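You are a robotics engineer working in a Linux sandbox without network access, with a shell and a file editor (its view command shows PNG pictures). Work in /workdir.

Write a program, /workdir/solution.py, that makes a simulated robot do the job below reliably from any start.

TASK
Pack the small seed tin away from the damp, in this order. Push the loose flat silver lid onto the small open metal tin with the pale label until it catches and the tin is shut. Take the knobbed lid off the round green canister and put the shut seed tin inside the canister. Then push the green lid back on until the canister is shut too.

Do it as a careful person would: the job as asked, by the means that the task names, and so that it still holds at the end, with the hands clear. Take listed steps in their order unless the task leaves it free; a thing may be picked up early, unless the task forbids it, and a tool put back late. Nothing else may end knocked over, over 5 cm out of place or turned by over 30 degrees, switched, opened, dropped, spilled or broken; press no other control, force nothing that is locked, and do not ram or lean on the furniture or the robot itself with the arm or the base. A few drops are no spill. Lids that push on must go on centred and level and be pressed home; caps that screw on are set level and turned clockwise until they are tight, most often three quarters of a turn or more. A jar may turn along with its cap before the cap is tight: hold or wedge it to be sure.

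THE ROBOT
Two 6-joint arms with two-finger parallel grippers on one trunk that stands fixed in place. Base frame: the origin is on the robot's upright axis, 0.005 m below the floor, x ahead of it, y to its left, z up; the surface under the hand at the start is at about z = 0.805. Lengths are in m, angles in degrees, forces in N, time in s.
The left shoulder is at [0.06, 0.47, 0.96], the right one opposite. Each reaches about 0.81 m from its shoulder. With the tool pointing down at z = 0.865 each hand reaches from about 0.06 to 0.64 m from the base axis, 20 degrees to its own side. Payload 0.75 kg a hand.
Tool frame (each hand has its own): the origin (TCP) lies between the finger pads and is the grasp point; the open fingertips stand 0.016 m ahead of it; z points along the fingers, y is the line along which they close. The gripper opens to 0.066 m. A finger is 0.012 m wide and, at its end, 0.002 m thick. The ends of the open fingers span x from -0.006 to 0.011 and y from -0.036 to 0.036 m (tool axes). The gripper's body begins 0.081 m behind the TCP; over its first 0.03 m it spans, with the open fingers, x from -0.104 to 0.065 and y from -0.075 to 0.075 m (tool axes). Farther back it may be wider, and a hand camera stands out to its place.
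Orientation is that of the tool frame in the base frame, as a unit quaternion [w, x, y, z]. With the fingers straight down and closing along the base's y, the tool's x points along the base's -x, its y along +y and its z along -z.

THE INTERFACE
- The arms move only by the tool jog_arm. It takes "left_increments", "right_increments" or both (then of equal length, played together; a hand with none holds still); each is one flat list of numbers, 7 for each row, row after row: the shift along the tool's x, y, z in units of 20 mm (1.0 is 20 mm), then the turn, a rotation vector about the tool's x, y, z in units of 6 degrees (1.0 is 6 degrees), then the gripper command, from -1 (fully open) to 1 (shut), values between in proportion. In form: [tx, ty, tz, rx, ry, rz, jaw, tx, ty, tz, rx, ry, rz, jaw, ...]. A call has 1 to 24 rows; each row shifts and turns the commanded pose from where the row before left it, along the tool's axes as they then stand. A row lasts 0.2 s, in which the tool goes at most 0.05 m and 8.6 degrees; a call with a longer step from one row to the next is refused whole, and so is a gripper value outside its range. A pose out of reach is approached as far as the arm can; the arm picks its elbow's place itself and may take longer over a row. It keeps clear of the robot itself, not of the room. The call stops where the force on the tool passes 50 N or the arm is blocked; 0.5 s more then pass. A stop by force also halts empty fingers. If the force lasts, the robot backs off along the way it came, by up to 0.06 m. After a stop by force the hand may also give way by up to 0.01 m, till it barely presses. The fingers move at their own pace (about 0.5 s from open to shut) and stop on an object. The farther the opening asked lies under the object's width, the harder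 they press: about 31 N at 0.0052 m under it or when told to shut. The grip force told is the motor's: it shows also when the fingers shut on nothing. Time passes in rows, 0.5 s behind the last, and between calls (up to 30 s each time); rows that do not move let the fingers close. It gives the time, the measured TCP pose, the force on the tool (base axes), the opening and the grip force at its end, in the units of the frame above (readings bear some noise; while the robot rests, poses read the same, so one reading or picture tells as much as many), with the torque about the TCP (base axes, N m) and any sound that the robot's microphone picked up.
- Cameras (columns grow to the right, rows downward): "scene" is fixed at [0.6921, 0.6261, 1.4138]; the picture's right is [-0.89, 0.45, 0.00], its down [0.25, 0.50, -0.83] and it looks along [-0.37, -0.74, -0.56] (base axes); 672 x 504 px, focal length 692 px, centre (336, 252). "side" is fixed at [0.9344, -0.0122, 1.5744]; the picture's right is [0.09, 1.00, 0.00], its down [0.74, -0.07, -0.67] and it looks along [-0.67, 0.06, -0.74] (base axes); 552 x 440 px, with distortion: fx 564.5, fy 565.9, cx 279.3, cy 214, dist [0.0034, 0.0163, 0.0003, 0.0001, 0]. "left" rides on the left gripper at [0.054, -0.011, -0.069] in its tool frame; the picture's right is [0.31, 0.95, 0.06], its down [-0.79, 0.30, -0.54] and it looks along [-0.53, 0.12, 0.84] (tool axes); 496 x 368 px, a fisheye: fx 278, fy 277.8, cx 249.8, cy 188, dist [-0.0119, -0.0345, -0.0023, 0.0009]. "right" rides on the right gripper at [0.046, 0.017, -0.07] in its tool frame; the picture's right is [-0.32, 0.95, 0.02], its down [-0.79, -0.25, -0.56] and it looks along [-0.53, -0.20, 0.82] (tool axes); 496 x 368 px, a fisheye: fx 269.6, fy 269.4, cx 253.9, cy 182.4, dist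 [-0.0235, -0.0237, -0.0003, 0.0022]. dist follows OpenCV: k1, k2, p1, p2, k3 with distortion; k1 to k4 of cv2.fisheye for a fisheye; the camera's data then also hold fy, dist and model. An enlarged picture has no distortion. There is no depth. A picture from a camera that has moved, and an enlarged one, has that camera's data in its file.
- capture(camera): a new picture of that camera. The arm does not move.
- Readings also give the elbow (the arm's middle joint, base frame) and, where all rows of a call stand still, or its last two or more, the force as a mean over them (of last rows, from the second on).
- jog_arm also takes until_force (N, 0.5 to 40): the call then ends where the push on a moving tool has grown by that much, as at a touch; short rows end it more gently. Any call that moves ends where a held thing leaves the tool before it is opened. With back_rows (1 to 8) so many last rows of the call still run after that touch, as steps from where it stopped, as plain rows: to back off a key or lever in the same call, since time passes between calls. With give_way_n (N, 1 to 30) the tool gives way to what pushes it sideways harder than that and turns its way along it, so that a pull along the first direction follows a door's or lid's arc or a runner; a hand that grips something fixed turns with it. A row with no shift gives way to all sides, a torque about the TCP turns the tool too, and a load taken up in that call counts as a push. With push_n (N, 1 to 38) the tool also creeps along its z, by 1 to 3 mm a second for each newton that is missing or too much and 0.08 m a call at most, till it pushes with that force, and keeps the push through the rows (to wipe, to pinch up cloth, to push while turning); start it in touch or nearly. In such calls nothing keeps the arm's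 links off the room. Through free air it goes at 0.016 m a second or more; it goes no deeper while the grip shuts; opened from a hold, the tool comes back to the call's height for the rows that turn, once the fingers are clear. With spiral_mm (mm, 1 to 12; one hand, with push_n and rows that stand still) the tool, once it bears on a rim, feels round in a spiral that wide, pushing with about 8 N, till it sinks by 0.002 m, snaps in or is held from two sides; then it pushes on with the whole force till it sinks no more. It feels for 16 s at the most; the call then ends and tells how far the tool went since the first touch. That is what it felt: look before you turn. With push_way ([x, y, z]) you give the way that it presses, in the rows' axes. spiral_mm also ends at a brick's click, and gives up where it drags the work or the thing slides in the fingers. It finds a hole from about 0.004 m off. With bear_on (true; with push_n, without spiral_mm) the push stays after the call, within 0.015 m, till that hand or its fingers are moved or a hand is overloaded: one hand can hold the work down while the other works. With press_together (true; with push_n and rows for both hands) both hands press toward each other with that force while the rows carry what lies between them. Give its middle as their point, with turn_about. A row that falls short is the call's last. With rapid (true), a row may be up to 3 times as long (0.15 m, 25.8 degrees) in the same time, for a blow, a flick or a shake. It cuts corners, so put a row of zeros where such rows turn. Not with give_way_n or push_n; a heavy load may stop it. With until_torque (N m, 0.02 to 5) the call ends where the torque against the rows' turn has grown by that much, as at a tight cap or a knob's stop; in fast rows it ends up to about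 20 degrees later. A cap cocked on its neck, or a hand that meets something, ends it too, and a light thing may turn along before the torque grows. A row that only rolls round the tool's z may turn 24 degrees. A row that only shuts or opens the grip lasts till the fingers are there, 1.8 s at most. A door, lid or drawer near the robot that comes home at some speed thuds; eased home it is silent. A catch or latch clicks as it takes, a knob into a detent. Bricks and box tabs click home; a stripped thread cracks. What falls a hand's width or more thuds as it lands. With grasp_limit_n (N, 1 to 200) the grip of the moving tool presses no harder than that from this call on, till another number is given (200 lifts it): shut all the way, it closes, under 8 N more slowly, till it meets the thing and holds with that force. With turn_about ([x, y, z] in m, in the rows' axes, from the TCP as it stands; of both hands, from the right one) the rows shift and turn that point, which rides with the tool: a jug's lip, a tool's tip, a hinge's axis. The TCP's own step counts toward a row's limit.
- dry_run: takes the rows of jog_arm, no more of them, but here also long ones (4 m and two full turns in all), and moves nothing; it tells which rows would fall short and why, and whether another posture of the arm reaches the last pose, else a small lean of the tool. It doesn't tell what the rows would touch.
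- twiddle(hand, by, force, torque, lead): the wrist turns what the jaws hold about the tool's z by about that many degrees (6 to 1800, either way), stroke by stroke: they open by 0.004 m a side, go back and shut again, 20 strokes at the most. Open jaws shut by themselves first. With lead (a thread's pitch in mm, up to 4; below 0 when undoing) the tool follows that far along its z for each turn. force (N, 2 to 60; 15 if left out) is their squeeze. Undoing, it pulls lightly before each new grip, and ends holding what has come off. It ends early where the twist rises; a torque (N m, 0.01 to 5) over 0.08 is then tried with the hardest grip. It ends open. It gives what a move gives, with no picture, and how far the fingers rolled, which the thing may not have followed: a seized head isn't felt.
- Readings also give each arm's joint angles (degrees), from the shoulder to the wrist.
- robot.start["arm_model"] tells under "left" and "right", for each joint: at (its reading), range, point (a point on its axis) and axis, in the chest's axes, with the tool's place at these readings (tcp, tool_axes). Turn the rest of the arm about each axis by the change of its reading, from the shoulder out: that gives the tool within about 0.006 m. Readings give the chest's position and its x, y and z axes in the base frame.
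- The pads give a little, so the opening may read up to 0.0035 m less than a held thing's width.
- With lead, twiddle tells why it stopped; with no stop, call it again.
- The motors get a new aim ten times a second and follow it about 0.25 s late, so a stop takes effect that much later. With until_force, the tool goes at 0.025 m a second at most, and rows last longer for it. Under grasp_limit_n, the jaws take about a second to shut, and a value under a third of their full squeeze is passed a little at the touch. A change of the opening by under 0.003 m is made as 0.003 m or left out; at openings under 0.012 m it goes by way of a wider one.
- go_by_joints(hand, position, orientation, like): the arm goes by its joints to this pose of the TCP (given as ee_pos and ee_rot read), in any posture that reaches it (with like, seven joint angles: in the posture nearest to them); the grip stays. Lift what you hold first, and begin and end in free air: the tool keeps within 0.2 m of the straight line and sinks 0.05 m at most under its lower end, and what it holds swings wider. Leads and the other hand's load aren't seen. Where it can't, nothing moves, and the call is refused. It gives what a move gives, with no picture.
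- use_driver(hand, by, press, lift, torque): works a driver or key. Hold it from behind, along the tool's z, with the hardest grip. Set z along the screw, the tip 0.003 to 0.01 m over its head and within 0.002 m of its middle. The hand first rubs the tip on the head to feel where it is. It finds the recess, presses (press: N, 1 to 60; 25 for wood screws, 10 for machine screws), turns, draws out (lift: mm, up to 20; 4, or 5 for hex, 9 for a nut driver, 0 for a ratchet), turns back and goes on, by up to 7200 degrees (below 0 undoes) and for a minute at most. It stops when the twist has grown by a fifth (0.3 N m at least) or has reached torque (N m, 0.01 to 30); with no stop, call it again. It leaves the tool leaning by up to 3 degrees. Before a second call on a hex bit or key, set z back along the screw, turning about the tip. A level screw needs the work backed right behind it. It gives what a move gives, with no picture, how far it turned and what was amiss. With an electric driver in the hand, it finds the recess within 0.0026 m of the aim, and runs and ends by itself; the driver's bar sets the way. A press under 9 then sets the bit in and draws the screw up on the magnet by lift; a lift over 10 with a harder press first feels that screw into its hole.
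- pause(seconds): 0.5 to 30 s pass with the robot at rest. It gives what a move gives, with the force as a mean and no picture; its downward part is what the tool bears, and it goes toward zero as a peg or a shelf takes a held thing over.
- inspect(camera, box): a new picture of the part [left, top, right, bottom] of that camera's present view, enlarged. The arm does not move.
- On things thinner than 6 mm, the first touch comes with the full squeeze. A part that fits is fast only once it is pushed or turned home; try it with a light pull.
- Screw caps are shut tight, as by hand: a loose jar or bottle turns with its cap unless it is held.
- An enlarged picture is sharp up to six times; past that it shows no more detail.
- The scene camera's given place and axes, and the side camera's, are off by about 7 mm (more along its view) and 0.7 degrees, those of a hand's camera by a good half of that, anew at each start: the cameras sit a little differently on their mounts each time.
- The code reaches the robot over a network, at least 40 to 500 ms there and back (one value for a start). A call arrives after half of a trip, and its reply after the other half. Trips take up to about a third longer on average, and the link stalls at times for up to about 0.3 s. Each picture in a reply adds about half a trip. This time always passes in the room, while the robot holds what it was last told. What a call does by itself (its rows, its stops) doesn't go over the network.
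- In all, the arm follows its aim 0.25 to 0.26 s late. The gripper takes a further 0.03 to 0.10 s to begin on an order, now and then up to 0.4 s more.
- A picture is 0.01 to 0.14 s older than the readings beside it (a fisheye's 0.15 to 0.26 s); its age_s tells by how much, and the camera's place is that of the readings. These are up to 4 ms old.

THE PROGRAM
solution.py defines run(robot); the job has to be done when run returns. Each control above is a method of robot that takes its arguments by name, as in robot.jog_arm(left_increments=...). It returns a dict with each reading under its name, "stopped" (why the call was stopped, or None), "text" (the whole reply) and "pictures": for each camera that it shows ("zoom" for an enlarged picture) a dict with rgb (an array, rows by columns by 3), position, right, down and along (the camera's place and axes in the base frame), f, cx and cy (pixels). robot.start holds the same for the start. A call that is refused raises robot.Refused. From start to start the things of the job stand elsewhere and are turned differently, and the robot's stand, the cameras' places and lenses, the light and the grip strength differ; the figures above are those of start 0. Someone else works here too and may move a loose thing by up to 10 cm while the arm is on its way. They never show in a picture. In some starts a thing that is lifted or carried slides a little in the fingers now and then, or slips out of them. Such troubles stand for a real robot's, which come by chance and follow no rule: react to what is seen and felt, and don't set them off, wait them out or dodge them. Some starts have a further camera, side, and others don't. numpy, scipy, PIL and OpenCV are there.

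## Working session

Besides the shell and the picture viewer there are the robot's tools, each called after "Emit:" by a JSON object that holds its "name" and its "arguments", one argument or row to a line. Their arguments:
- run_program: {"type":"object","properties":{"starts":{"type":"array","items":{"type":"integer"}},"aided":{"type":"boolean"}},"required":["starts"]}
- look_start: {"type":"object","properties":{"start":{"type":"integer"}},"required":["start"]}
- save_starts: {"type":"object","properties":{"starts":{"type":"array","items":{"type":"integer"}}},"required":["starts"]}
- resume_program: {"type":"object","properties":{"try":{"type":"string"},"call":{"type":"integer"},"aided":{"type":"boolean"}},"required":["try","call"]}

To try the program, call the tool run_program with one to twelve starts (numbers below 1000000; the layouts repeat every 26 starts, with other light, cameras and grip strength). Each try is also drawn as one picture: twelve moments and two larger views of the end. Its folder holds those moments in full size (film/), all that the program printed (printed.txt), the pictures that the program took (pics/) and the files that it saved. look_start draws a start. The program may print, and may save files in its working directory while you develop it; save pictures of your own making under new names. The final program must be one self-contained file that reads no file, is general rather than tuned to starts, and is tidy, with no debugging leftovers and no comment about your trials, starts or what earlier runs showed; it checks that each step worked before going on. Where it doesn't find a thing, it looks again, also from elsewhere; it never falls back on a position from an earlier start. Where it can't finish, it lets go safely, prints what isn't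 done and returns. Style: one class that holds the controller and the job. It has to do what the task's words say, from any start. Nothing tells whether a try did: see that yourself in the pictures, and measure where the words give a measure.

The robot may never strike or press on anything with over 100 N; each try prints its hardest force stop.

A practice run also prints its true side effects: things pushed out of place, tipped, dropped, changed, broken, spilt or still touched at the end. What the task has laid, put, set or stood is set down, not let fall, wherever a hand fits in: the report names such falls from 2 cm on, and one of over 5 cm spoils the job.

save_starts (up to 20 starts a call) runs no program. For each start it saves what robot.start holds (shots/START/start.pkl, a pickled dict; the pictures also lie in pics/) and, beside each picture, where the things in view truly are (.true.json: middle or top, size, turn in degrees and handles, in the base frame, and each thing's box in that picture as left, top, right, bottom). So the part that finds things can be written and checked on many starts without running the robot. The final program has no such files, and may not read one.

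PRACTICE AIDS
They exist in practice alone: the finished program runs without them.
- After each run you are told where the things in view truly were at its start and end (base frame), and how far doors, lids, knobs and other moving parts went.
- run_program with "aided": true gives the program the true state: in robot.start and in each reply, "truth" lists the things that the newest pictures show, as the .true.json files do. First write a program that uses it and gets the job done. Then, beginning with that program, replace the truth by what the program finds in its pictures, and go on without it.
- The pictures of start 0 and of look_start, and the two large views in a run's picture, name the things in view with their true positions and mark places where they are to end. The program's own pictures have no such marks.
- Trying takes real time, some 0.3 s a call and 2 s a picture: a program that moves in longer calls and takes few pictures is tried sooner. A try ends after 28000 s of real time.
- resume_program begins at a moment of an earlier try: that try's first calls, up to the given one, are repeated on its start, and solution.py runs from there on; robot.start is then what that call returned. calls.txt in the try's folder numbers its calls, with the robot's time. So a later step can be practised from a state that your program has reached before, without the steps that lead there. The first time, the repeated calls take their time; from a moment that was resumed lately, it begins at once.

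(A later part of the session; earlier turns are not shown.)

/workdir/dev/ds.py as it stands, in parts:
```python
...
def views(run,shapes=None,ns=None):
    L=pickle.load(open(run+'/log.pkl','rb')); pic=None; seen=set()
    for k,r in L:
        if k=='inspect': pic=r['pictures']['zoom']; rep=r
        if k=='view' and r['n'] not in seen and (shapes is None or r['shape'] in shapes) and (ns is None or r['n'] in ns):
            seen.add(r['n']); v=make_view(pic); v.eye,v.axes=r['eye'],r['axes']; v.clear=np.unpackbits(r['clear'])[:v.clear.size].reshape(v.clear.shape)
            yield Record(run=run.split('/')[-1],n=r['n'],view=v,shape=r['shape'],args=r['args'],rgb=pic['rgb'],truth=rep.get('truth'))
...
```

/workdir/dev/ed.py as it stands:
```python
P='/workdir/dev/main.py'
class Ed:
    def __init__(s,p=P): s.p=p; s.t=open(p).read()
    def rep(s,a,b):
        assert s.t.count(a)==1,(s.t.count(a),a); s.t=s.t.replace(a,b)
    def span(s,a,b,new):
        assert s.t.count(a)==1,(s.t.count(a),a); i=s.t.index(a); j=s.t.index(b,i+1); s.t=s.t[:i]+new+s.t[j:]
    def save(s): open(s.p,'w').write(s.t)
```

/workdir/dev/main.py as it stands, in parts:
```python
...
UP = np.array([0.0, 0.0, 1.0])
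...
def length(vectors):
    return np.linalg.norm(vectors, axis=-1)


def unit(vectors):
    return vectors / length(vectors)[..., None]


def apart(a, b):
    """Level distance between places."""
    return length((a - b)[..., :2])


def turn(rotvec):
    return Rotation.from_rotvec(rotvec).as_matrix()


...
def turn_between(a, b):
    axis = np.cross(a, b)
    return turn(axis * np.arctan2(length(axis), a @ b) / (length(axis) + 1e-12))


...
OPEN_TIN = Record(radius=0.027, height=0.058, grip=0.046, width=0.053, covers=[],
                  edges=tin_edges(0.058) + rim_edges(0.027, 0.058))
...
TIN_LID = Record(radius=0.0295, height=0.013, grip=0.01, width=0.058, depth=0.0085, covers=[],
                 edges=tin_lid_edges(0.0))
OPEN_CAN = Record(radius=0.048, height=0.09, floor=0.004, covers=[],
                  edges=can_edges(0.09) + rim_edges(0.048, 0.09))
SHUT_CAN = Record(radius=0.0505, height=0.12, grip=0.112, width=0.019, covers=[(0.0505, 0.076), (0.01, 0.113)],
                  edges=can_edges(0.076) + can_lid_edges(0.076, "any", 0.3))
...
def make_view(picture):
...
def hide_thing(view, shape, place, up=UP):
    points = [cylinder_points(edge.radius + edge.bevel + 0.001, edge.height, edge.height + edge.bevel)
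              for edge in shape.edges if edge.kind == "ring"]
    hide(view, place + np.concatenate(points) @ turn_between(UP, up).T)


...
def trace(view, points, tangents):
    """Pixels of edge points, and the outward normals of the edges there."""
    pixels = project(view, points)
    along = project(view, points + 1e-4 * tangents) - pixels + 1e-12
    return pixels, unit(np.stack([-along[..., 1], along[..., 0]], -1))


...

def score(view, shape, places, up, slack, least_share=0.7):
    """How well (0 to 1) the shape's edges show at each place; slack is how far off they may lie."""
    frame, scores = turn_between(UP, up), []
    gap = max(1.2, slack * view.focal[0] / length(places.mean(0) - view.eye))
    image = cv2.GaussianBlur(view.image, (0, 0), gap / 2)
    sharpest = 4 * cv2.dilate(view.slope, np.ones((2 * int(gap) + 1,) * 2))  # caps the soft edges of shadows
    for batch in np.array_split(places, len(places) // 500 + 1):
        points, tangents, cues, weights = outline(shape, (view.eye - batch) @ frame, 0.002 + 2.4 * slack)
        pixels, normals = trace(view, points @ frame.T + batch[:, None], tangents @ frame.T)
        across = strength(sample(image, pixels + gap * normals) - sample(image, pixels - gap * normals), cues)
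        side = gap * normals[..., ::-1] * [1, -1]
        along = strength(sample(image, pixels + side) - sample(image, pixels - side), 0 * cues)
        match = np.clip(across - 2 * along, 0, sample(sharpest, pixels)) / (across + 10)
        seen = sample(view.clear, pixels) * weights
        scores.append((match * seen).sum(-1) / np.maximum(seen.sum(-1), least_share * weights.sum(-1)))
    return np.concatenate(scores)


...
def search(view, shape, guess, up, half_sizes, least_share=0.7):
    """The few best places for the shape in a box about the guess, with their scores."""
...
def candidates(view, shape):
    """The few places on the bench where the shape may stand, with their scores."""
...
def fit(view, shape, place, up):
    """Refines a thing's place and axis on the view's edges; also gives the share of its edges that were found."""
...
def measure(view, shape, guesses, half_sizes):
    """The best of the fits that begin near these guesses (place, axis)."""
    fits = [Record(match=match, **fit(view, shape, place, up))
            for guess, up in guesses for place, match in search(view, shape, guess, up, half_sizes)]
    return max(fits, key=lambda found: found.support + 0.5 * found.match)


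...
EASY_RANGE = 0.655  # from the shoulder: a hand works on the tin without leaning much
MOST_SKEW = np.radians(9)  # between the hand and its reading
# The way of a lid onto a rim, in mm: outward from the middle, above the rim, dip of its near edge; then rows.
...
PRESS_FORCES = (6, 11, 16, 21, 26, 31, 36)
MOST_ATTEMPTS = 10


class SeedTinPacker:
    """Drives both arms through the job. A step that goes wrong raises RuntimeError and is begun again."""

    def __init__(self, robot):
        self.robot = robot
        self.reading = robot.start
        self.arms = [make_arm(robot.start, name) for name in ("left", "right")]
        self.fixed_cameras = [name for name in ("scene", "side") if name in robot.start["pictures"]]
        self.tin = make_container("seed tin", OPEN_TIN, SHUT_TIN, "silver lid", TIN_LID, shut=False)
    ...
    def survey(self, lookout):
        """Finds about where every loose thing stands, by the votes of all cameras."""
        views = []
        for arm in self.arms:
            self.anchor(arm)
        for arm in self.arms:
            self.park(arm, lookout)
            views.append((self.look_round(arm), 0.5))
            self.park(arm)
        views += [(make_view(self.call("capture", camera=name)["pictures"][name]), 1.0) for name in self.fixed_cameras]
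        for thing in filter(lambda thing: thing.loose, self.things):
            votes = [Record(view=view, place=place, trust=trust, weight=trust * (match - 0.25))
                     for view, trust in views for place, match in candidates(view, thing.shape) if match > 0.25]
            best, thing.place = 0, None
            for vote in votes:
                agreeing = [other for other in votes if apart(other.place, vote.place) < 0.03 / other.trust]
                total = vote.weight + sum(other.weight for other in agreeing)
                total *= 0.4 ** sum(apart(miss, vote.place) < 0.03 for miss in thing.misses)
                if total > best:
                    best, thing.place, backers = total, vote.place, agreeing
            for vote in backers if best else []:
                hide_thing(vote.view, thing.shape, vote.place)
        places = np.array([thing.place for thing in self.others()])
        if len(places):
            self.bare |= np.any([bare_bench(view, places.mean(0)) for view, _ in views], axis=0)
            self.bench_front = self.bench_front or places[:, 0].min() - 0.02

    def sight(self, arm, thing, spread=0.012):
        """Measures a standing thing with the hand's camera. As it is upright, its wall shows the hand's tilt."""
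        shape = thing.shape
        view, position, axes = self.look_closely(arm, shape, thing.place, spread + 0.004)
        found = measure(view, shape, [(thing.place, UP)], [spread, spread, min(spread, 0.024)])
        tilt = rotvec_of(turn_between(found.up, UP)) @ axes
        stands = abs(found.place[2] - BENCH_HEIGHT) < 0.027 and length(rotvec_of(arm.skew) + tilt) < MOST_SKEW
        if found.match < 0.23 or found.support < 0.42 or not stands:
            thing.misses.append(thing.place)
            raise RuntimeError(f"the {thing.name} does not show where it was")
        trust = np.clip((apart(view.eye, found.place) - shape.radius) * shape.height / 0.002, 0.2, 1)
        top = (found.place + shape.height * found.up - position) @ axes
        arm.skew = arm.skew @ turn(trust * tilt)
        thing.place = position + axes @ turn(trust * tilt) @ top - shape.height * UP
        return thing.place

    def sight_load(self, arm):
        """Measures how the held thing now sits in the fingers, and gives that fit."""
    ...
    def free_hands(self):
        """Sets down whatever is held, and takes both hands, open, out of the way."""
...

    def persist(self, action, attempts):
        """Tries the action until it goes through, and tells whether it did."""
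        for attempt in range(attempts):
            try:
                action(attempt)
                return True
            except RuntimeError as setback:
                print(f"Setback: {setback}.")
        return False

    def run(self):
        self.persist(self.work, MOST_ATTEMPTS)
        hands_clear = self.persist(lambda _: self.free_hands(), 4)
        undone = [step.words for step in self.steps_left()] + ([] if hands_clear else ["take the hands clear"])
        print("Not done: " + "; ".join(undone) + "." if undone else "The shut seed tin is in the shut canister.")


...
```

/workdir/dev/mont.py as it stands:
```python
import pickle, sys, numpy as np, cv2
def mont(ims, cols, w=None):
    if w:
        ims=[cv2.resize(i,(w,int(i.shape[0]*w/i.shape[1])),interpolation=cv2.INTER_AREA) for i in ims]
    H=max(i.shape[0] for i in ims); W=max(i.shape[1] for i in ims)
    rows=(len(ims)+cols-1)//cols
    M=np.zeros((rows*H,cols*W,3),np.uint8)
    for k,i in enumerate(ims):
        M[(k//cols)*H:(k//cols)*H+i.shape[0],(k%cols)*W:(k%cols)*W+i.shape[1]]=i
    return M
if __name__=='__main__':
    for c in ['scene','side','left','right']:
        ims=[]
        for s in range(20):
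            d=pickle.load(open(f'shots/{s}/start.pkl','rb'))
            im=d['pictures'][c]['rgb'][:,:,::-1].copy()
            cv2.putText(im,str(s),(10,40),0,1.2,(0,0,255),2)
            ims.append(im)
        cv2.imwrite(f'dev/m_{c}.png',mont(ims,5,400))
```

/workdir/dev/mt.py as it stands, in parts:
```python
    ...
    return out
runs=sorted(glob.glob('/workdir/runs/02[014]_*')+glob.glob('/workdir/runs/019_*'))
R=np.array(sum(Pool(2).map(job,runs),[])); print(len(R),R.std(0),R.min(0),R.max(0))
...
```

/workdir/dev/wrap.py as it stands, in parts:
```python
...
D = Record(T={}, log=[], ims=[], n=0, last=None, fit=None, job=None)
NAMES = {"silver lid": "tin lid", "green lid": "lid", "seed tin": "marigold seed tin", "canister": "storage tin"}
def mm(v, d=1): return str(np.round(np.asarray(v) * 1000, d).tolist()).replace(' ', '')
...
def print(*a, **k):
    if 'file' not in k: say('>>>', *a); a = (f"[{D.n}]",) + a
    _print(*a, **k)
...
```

View /workdir/runs/026_start70/film.png

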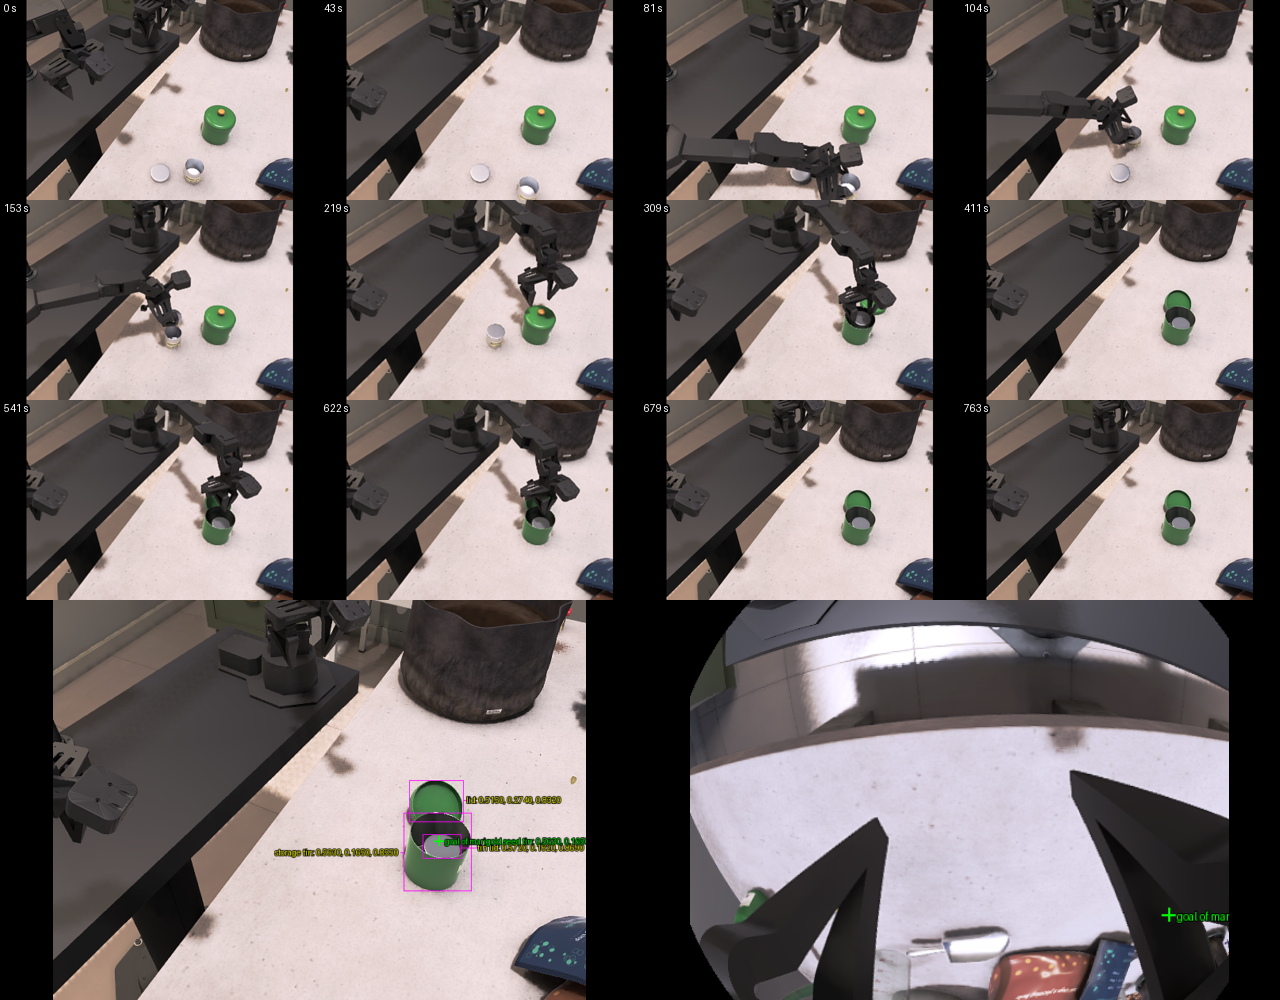

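```bash
cd /workdir && ls runs/026_start78 runs/026_start78/pics | head -60 | tr '\n' ' '; head -c 1200 runs/026_start78/calls.txt; cat dev/mm.py
```

```text
runs/026_start78: calls.txt film film.png pics printed.txt solution.py  runs/026_start78/pics: 000_left.json 000_left.png 000_right.json 000_right.png 000_scene.json 000_scene.png 000_side.json 000_side.png 007_left.json 007_left.png 008_right.json 008_right.png 010_scene.json 010_scene.png 011_side.json 011_side.png 015_zoom.json 015_zoom.png 018_zoom.json 018_zoom.png 024_left.json 024_left.png 026_right.json 026_right.png 027_scene.json 027_scene.png 028_side.json 028_side.png 032_zoom.json 032_zoom.png 035_zoom.json 035_zoom.png 052_zoom.json 052_zoom.png 069_zoom.json 069_zoom.png 077_left.json 077_left.png 081_right.json 081_right.png 083_scene.json 083_scene.png 084_side.json 084_side.png 088_zoom.json 088_zoom.png 095_left.json 095_left.png 099_right.json 099_right.png 101_scene.json 1 3.4 s jog_arm
2 8.9 s jog_arm
3 11.7 s jog_arm
4 12.6 s go_by_joints
5 13.4 s go_by_joints
6 13.6 s capture
7 14.1 s capture
8 14.7 s capture
9 15.0 s capture
10 31.3 s jog_arm
11 33.2 s jog_arm
12 33.3 s inspect
13 37.2 s jog_arm
14 37.4 s inspect
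15 43.3 s jog_arm
16 46.4 s jog_arm
17 47.3 s go_by_joints
18 48.2 s go_by_joints
19 48.4 s capture
20 48.6 s capture
21 48.9 s capture
22 49.1 s capture
23 65.0 s jog_arm
24 67.5 s jog_arm
25 67.7 s inspect
26 71.5 s jog_arm
27 71.7 s inspect
28 74.0 s jog_arm
29 75.0 s jog_arm
30 76.1 s jog_arm
31 77.2 s jog_arm
32 78.2 s jog_arm
33 79.3 s jog_arm
34 80.4 s jog_arm
35 81.5 s jog_arm
36 82.7 s jog_arm
37 83.8 s jog_arm
38 85.2 s jog_arm
39 87.1 s jog_arm
40 92.6 s jog_arm
41 92.8 s inspect
42 95.4 s jog_arm
43 96.5 s jog_arm
44 97.5 s jog_arm
45 98.6 s jog_arm
46 99.7 s jog_arm
47 100.7 s jog_arm
48 101.8 s jog_arm
49 102.9 s jog_arm
50 104.8 s jog_arm
51 107.0 s jog_arm
52 108.1 s jog_arm
53 109.6 s jog_arm
54 114.3 s jog_arm
55 114.5 s inspect
56 120.8 s jog_arm
57 121.7 s jog_arm
58 122.6 s go_by_joints
59 123.7 s go_by_joints
60 128.0 s jog_arm
61 128.1 s capture
62 132.5 s jog_arm
63 136.8 s jog_arm
64 137.0 s capture
65 141.3 s import sys, cv2, glob, os
sys.path.insert(0,'/workdir/dev')
from mont import mont
# usage: mm.py cols width files...
cols=int(sys.argv[1]); w=int(sys.argv[2]); ims=[]
for f in sys.argv[3:]:
    im=cv2.imread(f); im=cv2.resize(im,(w,int(im.shape[0]*w/im.shape[1])),interpolation=cv2.INTER_AREA); cv2.putText(im,os.path.basename(f)[:-4],(4,14),0,0.5,(0,0,255),1); ims.append(im)
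cv2.imwrite('/workdir/dev/v.png',mont(ims,cols))
```

```bash
cd /workdir && awk '$2>365 && $2<415' runs/026_start70/calls.txt | tr '\n' ';'; ls runs/026_start70/pics/*.png | sed 's/.*\///' | tr '\n' ' '; echo; ls runs/026_start78/pics/*.png | sed 's/.*\///' | tr '\n' ' ';  echo; ls runs/026_start74/pics/*.png | sed 's/.*\///' | tr '\n' ' '; cd runs/026_start78/pics; python3 /workdir/dev/mm.py 5 380 069_zoom.png 081_right.png 083_scene.png 084_side.png 088_zoom.png $(ls 1[0-2]*_zoom.png | head -3) 015_zoom.png 010_scene.png
```

```text
215 366.0 s jog_arm;216 367.1 s jog_arm;217 368.1 s jog_arm;218 369.1 s jog_arm;219 370.1 s jog_arm;220 371.2 s jog_arm;221 372.2 s jog_arm;222 373.2 s jog_arm;223 374.3 s jog_arm;224 375.7 s jog_arm;225 377.5 s jog_arm;226 382.0 s jog_arm;227 383.1 s jog_arm;228 384.7 s jog_arm;229 390.1 s jog_arm;230 392.2 s jog_arm;231 393.0 s go_by_joints;232 393.9 s go_by_joints;233 398.1 s jog_arm;234 398.2 s capture;235 402.5 s jog_arm;236 406.8 s jog_arm;237 406.9 s capture;238 411.2 s jog_arm;239 411.3 s capture;240 411.6 s capture;000_left.png 000_right.png 000_scene.png 000_side.png 006_left.png 007_right.png 008_scene.png 009_side.png 013_zoom.png 016_zoom.png 023_left.png 024_right.png 025_scene.png 026_side.png 030_zoom.png 033_zoom.png 051_zoom.png 074_zoom.png 076_zoom.png 079_zoom.png 081_zoom.png 084_zoom.png 088_zoom.png 103_zoom.png 104_zoom.png 115_zoom.png 121_zoom.png 147_zoom.png 149_zoom.png 167_zoom.png 184_zoom.png 185_zoom.png 188_zoom.png 190_zoom.png 192_zoom.png 207_zoom.png 208_zoom.png 231_zoom.png 232_zoom.png 234_zoom.png 236_zoom.png 239_zoom.png 241_zoom.png 243_zoom.png 246_zoom.png 270_left.png 273_right.png 276_scene.png 277_side.png 280_zoom.png 282_zoom.png 306_left.png 309_right.png 311_scene.png 312_side.png 315_zoom.png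 322_left.png 325_right.png 327_scene.png 328_side.png 331_zoom.png 333_zoom.png 350_left.png 353_right.png 355_scene.png 356_side.png 359_zoom.png 364_left.png 365_right.png 366_scene.png 367_side.png 370_zoom.png 372_zoom.png 395_left.png 396_right.png 397_scene.png 398_side.png 401_zoom.png 407_left.png 411_right.png 413_scene.png 414_side.png 417_zoom.png 419_zoom.png 441_left.png 444_right.png 446_scene.png 447_side.png 450_zoom.png 
000_left.png 000_right.png 000_scene.png 000_side.png 007_left.png 008_right.png 010_scene.png 011_side.png 015_zoom.png 018_zoom.png 024_left.png 026_right.png 027_scene.png 028_side.png 032_zoom.png 035_zoom.png 052_zoom.png 069_zoom.png 077_left.png 081_right.png 083_scene.png 084_side.png 088_zoom.png 095_left.png 099_right.png 101_scene.png 102_side.png 106_zoom.png 113_left.png 117_right.png 119_scene.png 120_side.png 124_zoom.png 126_zoom.png 128_zoom.png 131_zoom.png 133_zoom.png 136_zoom.png 151_zoom.png 152_zoom.png 164_zoom.png 169_zoom.png 194_zoom.png 197_zoom.png 212_zoom.png 230_zoom.png 231_zoom.png 233_zoom.png 235_zoom.png 237_zoom.png 252_zoom.png 253_zoom.png 277_zoom.png 278_zoom.png 280_zoom.png 282_zoom.png 284_zoom.png 286_zoom.png 288_zoom.png 292_zoom.png 308_zoom.png 309_zoom.png 322_zoom.png 
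000_left.png 000_right.png 000_scene.png 000_side.png 008_left.png 009_right.png 010_scene.png 011_side.png 015_zoom.png 018_zoom.png 038_zoom.png 058_zoom.png 061_zoom.png 063_zoom.png 066_zoom.png 068_zoom.png 074_zoom.png 092_zoom.png 093_zoom.png 102_zoom.png 112_zoom.png 115_zoom.png 132_zoom.png 149_zoom.png 150_zoom.png 152_zoom.png 154_zoom.png 157_zoom.png 171_zoom.png 172_zoom.png 194_zoom.png 195_zoom.png 198_zoom.png 200_zoom.png 202_zoom.png 204_zoom.png 207_zoom.png 212_left.png 213_right.png 214_scene.png 215_side.png 218_zoom.png 221_zoom.png 223_zoom.png 225_zoom.png 227_zoom.png 231_zoom.png 245_zoom.png 246_zoom.png 258_zoom.png 
```

View /workdir/dev/v.png

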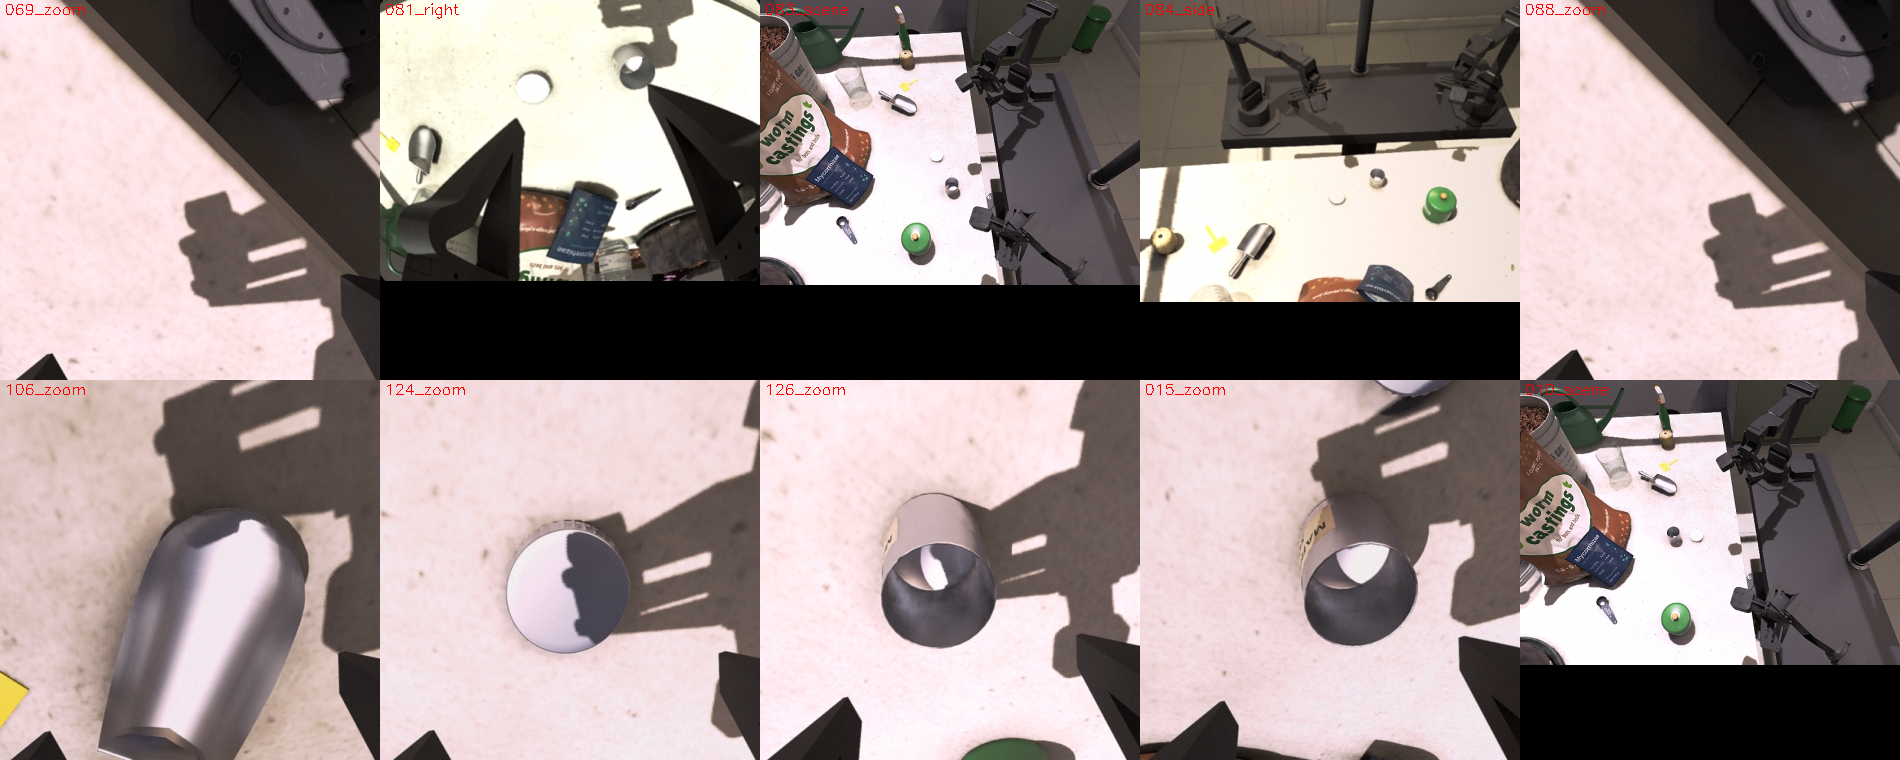

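```bash
cd /workdir/dev && cat > sv.py <<'E'
from ds import *
import json
from PIL import Image
def load(p):
    d=json.load(open(p+'.json')); d['rgb']=np.array(Image.open(p+'.png').convert('RGB')); return make_view(d)
if __name__=='__main__':
    for grp in (['007_left','008_right','010_scene','011_side'],['024_left','026_right','027_scene','028_side'],['077_left','081_right','083_scene','084_side']):
        for n in grp:
            print(n,[(np.round(p[:2]*1000).astype(int).tolist(),round(float(m),2)) for p,m in candidates(load('/workdir/runs/026_start78/pics/'+n),TIN_LID)])
E
python3 sv.py; cd ../runs; python3 ../dev/mm.py 5 380 026_start74/pics/20[0247]_zoom.png 026_start70/pics/246_zoom.png; ls 026_start70/film
```

```text
007_left [([760, 60], 0.28), ([480, 260], 0.3), ([568, -360], 0.26), ([732, 72], 0.27)]
008_right [([452, -156], 0.63), ([604, -136], 0.57), ([284, -92], 0.41), ([548, -152], 0.29)]
010_scene [([556, -196], 0.62), ([540, -148], 0.58), ([284, -100], 0.54), ([576, -440], 0.36)]
011_side [([292, -88], 0.49), ([524, -148], 0.48), ([284, 348], 0.38), ([576, -412], 0.34)]
024_left [([760, 60], 0.29), ([480, 260], 0.29), ([620, 212], 0.26), ([568, -360], 0.25)]
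026_right [([452, -156], 0.61), ([656, -208], 0.57), ([288, -96], 0.39), ([580, -196], 0.28)]
027_scene [([604, -260], 0.64), ([584, -208], 0.59), ([284, -104], 0.53), ([576, -440], 0.35)]
028_side [([572, -212], 0.51), ([292, -92], 0.49), ([284, 348], 0.38), ([576, -412], 0.33)]
077_left [([396, -12], 0.49), ([368, 24], 0.62), ([280, -80], 0.45), ([340, 196], 0.34)]
081_right [([412, 12], 0.48), ([452, -160], 0.5), ([584, -416], 0.36), ([388, -8], 0.38)]
083_scene [([380, 4], 0.67), ([388, -36], 0.66), ([284, -100], 0.55), ([576, -440], 0.36)]
084_side [([360, 8], 0.5), ([296, -88], 0.49), ([288, 344], 0.41), ([396, -4], 0.37)]
00_0s.png
01_43s.png
02_81s.png
03_104s.png
04_153s.png
05_219s.png
06_309s.png
07_411s.png
08_541s.png
09_622s.png
10_679s.png
11_763s.png
```

View /workdir/dev/v.png

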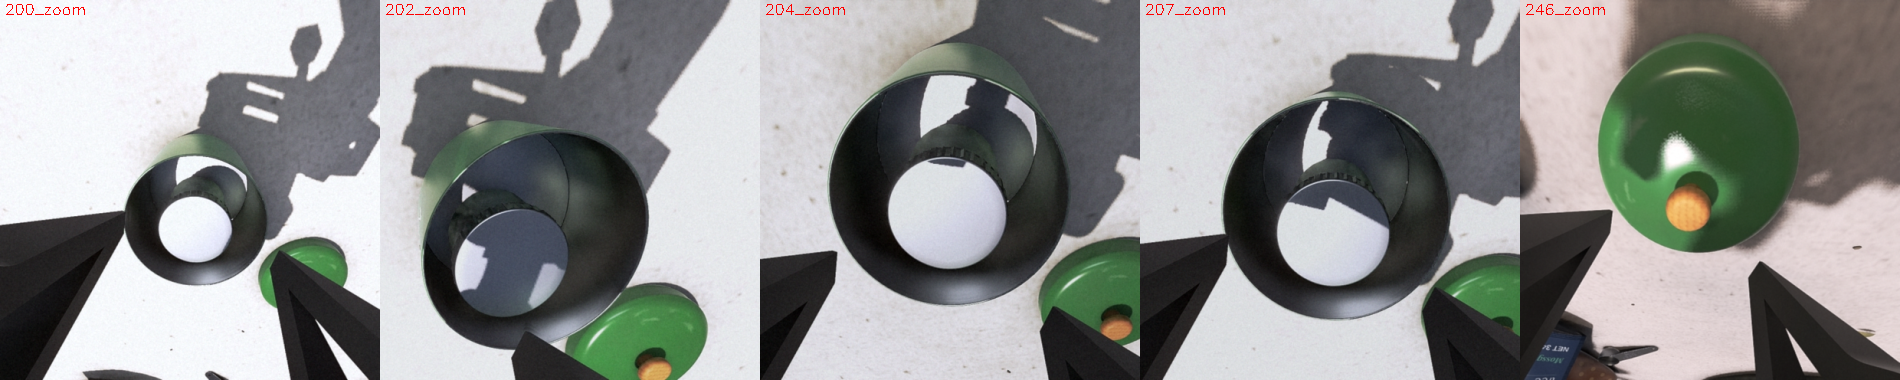

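```bash
cd /workdir/dev && cat > sv2.py <<'E'
from ds import *
from sv import load
import inspect
from multiprocessing import Pool
class Stop(Exception): pass
class Fake:
    Refused=KeyError
    def __init__(s,L): s.start=L[0][1]; s.it=iter([r for k,r in L if k in('jog_arm','go_by_joints','capture','inspect')])
    def __getattr__(s,n): return lambda **k: next(s.it)
src=inspect.getsource(M.score).replace('def score','def score2').replace("scores.append((match * seen).sum(-1) / np.maximum(seen.sum(-1), least_share * weights.sum(-1)))",
"""facing = (normals @ [[1, 0.707, 0, -0.707], [0, 0.707, 1, 0.707]]) ** 2
        shown, visible, whole = (np.einsum("pe,ped->pd", part, facing) for part in (match * seen, seen, weights))
        scores.append((shown / np.maximum(visible, least_share * whole)).min(-1))""")
exec(src); score1=M.score
def vote(views,truth):
    out=[]
    for shape,n in ((SHUT_CAN,'storage tin'),(OPEN_TIN,'marigold seed tin'),(TIN_LID,'tin lid')):
        votes=[Record(view=v,place=p,trust=t,weight=t*(m-0.25)) for v,t in views for p,m in M.candidates(v,shape) if m>0.25]
        tot=[(v.weight+sum(o.weight for o in votes if apart(o.place,v.place)<0.03/o.trust),apart(v.place,truth[n])<0.04,v) for v in votes]
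        g=max([t for t in tot if t[1]],key=lambda t:t[0],default=None)
        out+=[g[0] if g else 0,max([t[0] for t in tot if not t[1]],default=0)]
        for o in votes:
            if g and apart(o.place,g[2].place)<0.03/o.trust: hide_thing(o.view,shape,o.place)
    return out
def getviews(run):
    if run=='78':
        return [(load('/workdir/runs/026_start78/pics/'+n),t) for n,t in zip(['077_left','081_right','083_scene','084_side'],[.5,.5,1,1])],{'storage tin':np.array([.525,.196,0]),'marigold seed tin':np.array([.39,0,0]),'tin lid':np.array([.451,-.155,0])}
    L=pickle.load(open(run+'/log.pkl','rb')); truth={}
    for k,r in L:
        t=r.get('truth')
        for th in (t['things'] if isinstance(t,dict) else t or []): truth.setdefault(th['name'],np.array(th['centre']))
    job=SeedTinPacker(Fake(L)); V=[]; old=M.candidates
    def grab(v,s):
        if s is not SHUT_CAN: raise Stop
        V.append(v); return []
    M.candidates=grab
    try: job.free_hands(); job.survey(0)
    except Stop: pass
    M.candidates=old
    return list(zip(V,[.5,.5,1,1])),truth
def job(run):
    V,truth=getviews(run); out=[]
    for sc in (score1,score2):
        M.score=sc; out+=vote([(Record(**dict(vars(v),clear=v.clear.copy())),t) for v,t in V],truth)
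    return out
if __name__=='__main__':
    runs=['78']+sorted(glob.glob('/workdir/runs/02[0145]_*')+glob.glob('/workdir/runs/019_*'))
    R=np.array(Pool(2).map(job,runs,1)); np.save('sv2.npy',R)
    for j,n in enumerate(['can','tin','lid']*2):
        d=R[:,2*j]-R[:,2*j+1]; o=np.argsort(d)[:6]; print(n,'med',np.median(R[:,2*j:2*j+2],0),[(runs[i][-2:],*R[i,2*j:2*j+2].round(2).tolist()) for i in o])
E
nproc; (time python3 sv2.py) > sv2.out 2>&1 &
python3 - <<'E'
from sv import *
for n in ['202','204','207']:
    v=load(f'/workdir/runs/026_start74/pics/{n}_zoom')
    for p,m in search(v,OPEN_CAN,np.array([.454,.181,.801]),UP,[.02]*3):
        f=fit(v,OPEN_CAN,p,UP); print(n,f['place'],np.degrees(f['up'][:2]).round(1),round(m,2),round(f['support'],2))
E
sleep 560
```

```text
2
202 [0.481 0.189 0.807] [-6.1 -4. ] 0.22 0.71
202 [0.48  0.188 0.807] [-5.9 -3.3] 0.22 0.62
202 [0.476 0.18  0.801] [-2.5  1.7] 0.21 0.33
202 [0.471 0.189 0.802] [ 0.3 -3.6] 0.2 0.26
202 [0.463 0.185 0.82 ] [-0.8 -1. ] 0.18 0.19
204 [0.474 0.19  0.801] [-5.3 -3.2] 0.28 0.5
204 [0.474 0.19  0.801] [-5.1 -4.4] 0.26 0.69
204 [0.474 0.19  0.801] [-5.6 -4.2] 0.26 0.82
204 [0.464 0.189 0.807] [-1.   0.5] 0.26 0.31
204 [0.476 0.185 0.795] [-0.9 -0.2] 0.23 0.29
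207 [0.467 0.19  0.805] [-1.4 -1.8] 0.29 0.36
207 [0.472 0.188 0.794] [-3.6 -2.3] 0.26 0.4
207 [0.475 0.191 0.8  ] [-4.9 -3.8] 0.25 0.64
207 [0.472 0.188 0.799] [-3.7 -1.4] 0.24 0.49
207 [0.467 0.19  0.805] [-1.6 -1.2] 0.23 0.35
```

```bash
cd /workdir/dev; while pgrep -f 'python3 sv2.py$' >/dev/null; do sleep 10; done; cat sv2.out
```

```text
(no output)
```

```bash
cd /workdir/dev; cat sv2.out; ps aux | grep sv2 | head -5; python3 - <<'E'
import glob,re,numpy as np
S=[]
for run in sorted(glob.glob('/workdir/runs/02[0145]_*')+glob.glob('/workdir/runs/019_*')):
    T=open(run+'/trace.txt').read()
    for a in 'lr':
        v=[np.linalg.norm([float(x) for x in m.split()]) for m in re.findall(r'sight %s .*skew \[([^\]]*)\]'%a,T)]
        if v: S.append((round(float(np.median(v)),1),round(float(max(v)),1),run[-2:]+a))
print(len(S),np.median([s[0] for s in S]),sorted(S)[-10:],sorted(S,key=lambda s:s[1])[-5:])
E
```

```text
agent    27252  0.0  0.0   3748  2312 ?        R    06:38   0:00 grep sv2
118 2.5 [(4.5, 4.9, '22r'), (4.7, 5.8, '35r'), (4.7, 6.2, '57l'), (5.0, 5.6, '61r'), (5.1, 6.4, '31l'), (7.1, 7.8, '22l'), (7.1, 8.1, '38l'), (7.2, 7.9, '48l'), (7.5, 8.2, '12l'), (7.6, 8.6, '64l')] [(7.1, 7.8, '22l'), (7.2, 7.9, '48l'), (7.1, 8.1, '38l'), (7.5, 8.2, '12l'), (7.6, 8.6, '64l')]
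```

```bash
cd /workdir/dev; cat > sk.py <<'E'
from ds import *
import re
from multiprocessing import Pool
def measure2(view, shape, guesses, half_sizes):
    fits = [Record(m0=match, **fit(view, shape, place, up)) for guess, up in guesses for place, match in search(view, shape, guess, up, half_sizes)]
    old=max(fits,key=lambda f:f.support+.5*f.m0)
    for f in fits: f.match=score(view,shape,f.place[None],f.up,0.0007)[0]
    return old,max(fits,key=lambda f:f.support+.5*f.match)
def job(run):
    T=open(run+'/trace.txt').read(); rng=np.random.default_rng(int(run.split('start')[1]))
    neg=[int(n) for n in re.findall(r'\[(\d+) \d+s\]  sight .*FAIL',T)]; out=[]; seen=set()
    for s in views(run):
        guess,up,hs=s.args[0][:3]; shape=getattr(M,s.shape)
        if s.n in neg:
            o,f=measure2(s.view,shape,[(guess,UP)],hs); out.append(('neg',s.shape,s.run,s.n,o.m0,o.support,f.match,f.support,np.degrees(apart(f.up,UP))))
        elif hs[0]>0.04 and s.shape not in seen and s.shape in('OPEN_TIN','TIN_LID','SHUT_CAN'):
            seen.add(s.shape); o,ref=measure2(s.view,shape,[(guess,UP)],hs); out.append(('pos',s.shape,s.run,s.n,o.m0,o.support,ref.match,ref.support,0))
            a=rng.uniform(0,6.28); Rr=turn(np.radians(9)*np.array([np.cos(a),np.sin(a),0]))@turn_between(ref.up,UP)
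            v=s.view; c=v.eye+0.07*unit(ref.place-v.eye); v.eye=c+Rr@(v.eye-c); v.axes=Rr@v.axes; want=c+Rr@(ref.place-c)
            o,f=measure2(v,shape,[(guess,UP)],hs)
            g=measure2(v,shape,[(f.place,f.up)],[.012]*3)[1]
            out.append(('tilt',s.shape,s.run,s.n,o.m0,o.support,f.match,f.support,length(f.place-want)*1000,np.degrees(length(f.up-Rr@ref.up)),g.match,g.support,length(g.place-want)*1000))
    return out
runs=sorted(glob.glob('/workdir/runs/02[0145]_*'))
R=sum(Pool(2).map(job,runs,1),[]); pickle.dump(R,open('sk.pkl','wb'))
for r in R:
    if r[0]=='neg': print(r[1:4],np.round(r[4:],2))
for k in('pos','tilt'):
    for sh in('OPEN_TIN','TIN_LID','SHUT_CAN'):
        A=np.array([r[4:] for r in R if r[:2]==(k,sh)]); print(k,sh,len(A),'old pass',np.mean((A[:,0]>.23)&(A[:,1]>.42)).round(2)); print(np.percentile(A,[0,10,50,90,100],axis=0).round(2))
E
while pgrep -f 'sv2.py' >/dev/null; do sleep 5; done; cat sv2.out; python3 sk.py
```

```text
can med [0.986 0.   ] [('54', 0.64, 0.42), ('38', 0.68, 0.15), ('64', 0.63, 0.09), ('68', 0.64, 0.0), ('49', 0.66, 0.0), ('10', 0.67, 0.0)]
tin med [1.069 0.202] [('54', 0.34, 0.19), ('31', 0.57, 0.26), ('38', 0.74, 0.42), ('46', 0.54, 0.22), ('29', 0.58, 0.14), ('41', 0.81, 0.32)]
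lid med [1.025 0.281] [('78', 0.3, 0.94), ('47', 0.4, 0.63), ('54', 0.61, 0.38), ('18', 0.68, 0.34), ('43', 0.76, 0.41), ('38', 0.94, 0.56)]
can med [0.895 0.   ] [('54', 0.58, 0.24), ('64', 0.43, 0.06), ('38', 0.6, 0.12), ('68', 0.54, 0.0), ('49', 0.58, 0.0), ('10', 0.6, 0.0)]
tin med [0.859 0.109] [('54', 0.17, 0.08), ('38', 0.48, 0.27), ('29', 0.42, 0.12), ('46', 0.46, 0.12), ('34', 0.44, 0.0), ('27', 0.45, 0.0)]
lid med [0.79  0.123] [('78', 0.22, 0.77), ('47', 0.35, 0.54), ('18', 0.48, 0.28), ('38', 0.75, 0.51), ('43', 0.45, 0.2), ('45', 0.74, 0.47)]

real	10m6.817s
user	19m24.967s
sys	0m6.684s
('OPEN_TIN', '020_start26', 14) [0.07 0.08 0.09 0.07 0.21]
('OPEN_TIN', '020_start32', 14) [0.09 0.2  0.11 0.2  2.37]
('OPEN_TIN', '020_start4', 12) [0.08 0.1  0.07 0.1  0.7 ]
('OPEN_TIN', '021_start33', 49) [0.07 0.22 0.08 0.22 2.78]
('OPEN_TIN', '021_start35', 15) [0.06 0.09 0.06 0.09 2.02]
('OPEN_TIN', '021_start36', 13) [0.09 0.16 0.07 0.16 1.82]
('OPEN_TIN', '021_start43', 14) [0.06 0.13 0.06 0.13 2.46]
('OPEN_TIN', '021_start44', 14) [0.11 0.2  0.11 0.2  2.3 ]
('OPEN_TIN', '024_start54', 14) [0.06 0.13 0.05 0.13 0.7 ]
('OPEN_TIN', '024_start56', 51) [0.2  0.24 0.17 0.24 0.59]
('OPEN_TIN', '025_start60', 54) [0.05 0.09 0.05 0.09 5.43]
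('OPEN_TIN', '025_start64', 13) [0.15 0.19 0.13 0.19 2.03]
('OPEN_TIN', '025_start67', 13) [0.08 0.18 0.06 0.18 1.42]
('OPEN_TIN', '025_start68', 51) [0.12 0.26 0.18 0.26 3.01]
pos OPEN_TIN 48 old pass 1.0
[[0.24 0.56 0.27 0.55 0.  ]
 [0.37 0.6  0.42 0.61 0.  ]
 [0.44 0.67 0.51 0.68 0.  ]
 [0.52 0.72 0.59 0.73 0.  ]
 [0.59 0.75 0.64 0.75 0.  ]]
pos TIN_LID 48 old pass 1.0
[[0.29 0.52 0.34 0.54 0.  ]
 [0.4  0.69 0.4  0.69 0.  ]
 [0.46 0.79 0.46 0.79 0.  ]
 [0.54 0.86 0.56 0.86 0.  ]
 [0.59 0.91 0.6  0.91 0.  ]]
pos SHUT_CAN 48 old pass 1.0
[[0.31 0.63 0.38 0.63 0.  ]
 [0.37 0.78 0.46 0.78 0.  ]
 [0.48 0.85 0.55 0.85 0.  ]
 [0.57 0.93 0.63 0.94 0.  ]
 [0.75 0.98 0.77 0.98 0.  ]]
tilt OPEN_TIN 48 old pass 0.92
[[ 0.19  0.28  0.17  0.28  0.03  0.05  0.17  0.28  0.  ]
 [ 0.26  0.49  0.37  0.5   0.11  0.16  0.42  0.6   0.01]
 [ 0.32  0.62  0.5   0.62  1.79  1.66  0.52  0.68  0.07]
 [ 0.38  0.71  0.56  0.71  7.94  5.34  0.58  0.73  2.86]
 [ 0.42  0.74  0.61  0.74 62.    9.12  0.61  0.76 61.98]]
tilt TIN_LID 48 old pass 0.98
[[ 0.26  0.39  0.25  0.39  0.3   4.94  0.29  0.43  0.27]
 [ 0.36  0.58  0.38  0.58  0.58  5.77  0.37  0.6   0.46]
 [ 0.43  0.66  0.44  0.66  3.39  7.64  0.44  0.72  2.81]
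 [ 0.49  0.74  0.51  0.74 10.68  9.9   0.54  0.81  7.72]
 [ 0.59  0.8   0.6   0.8  38.27 10.37  0.6   0.9  36.95]]
tilt SHUT_CAN 48 old pass 0.96
[[0.2  0.5  0.3  0.52 0.01 0.02 0.43 0.69 0.  ]
 [0.26 0.64 0.43 0.65 0.03 0.03 0.47 0.78 0.01]
 [0.33 0.83 0.51 0.83 0.28 0.2  0.55 0.86 0.03]
 [0.44 0.92 0.6  0.92 3.44 2.54 0.62 0.94 0.19]
 [0.55 0.96 0.77 0.96 6.5  6.55 0.77 0.98 3.42]]
```

```bash
cd /workdir/dev && cp main.py main_026.py && python3 - <<'E'
from ed import *
e=Ed()
e.rep('''    return max(fits, key=lambda found: found.support + 0.5 * found.match)
''','''    best = max(fits, key=lambda found: found.support + 0.5 * found.match)
    best.match = max(best.match, score(view, shape, best.place[None], best.up, 0.0007)[0])
    return best
''')
e.rep("MOST_SKEW = np.radians(9)","MOST_SKEW = np.radians(13)")
e.rep("MOST_ATTEMPTS = 10","MOST_ATTEMPTS = 12")
e.rep("total *= 0.4 ** sum(apart(miss, vote.place) < 0.03 for miss in thing.misses)","total *= np.prod([miss.support for miss in thing.misses if apart(miss.place, vote.place) < 0.03])")
e.rep("thing.misses.append(thing.place)","thing.misses.append(Record(place=thing.place, support=np.clip(found.support, 0.1, 0.5)))")
e.rep('''shape.height * UP
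        return thing.place
''','''shape.height * UP
        thing.misses = [miss for miss in thing.misses if apart(miss.place, thing.place) > 0.04]
        return thing.place
''')
e.span('    def persist(self','    def run(self)','')
e.t=e.t.replace('self.persist(','persist(')
e.rep('''class SeedTinPacker:''','''def persist(action, attempts):
    """Tries the action until it goes through, and tells whether it did."""
    for attempt in range(attempts):
        try:
            action(attempt)
            return True
        except RuntimeError as setback:
            print(f"Setback: {setback}.")
    return False


class SeedTinPacker:''')
e.save()
E
awk 'length>120' main.py; cp main.py ../solution.py; cd .. && python3 -c "import solution"
```

```text
(no output)
```

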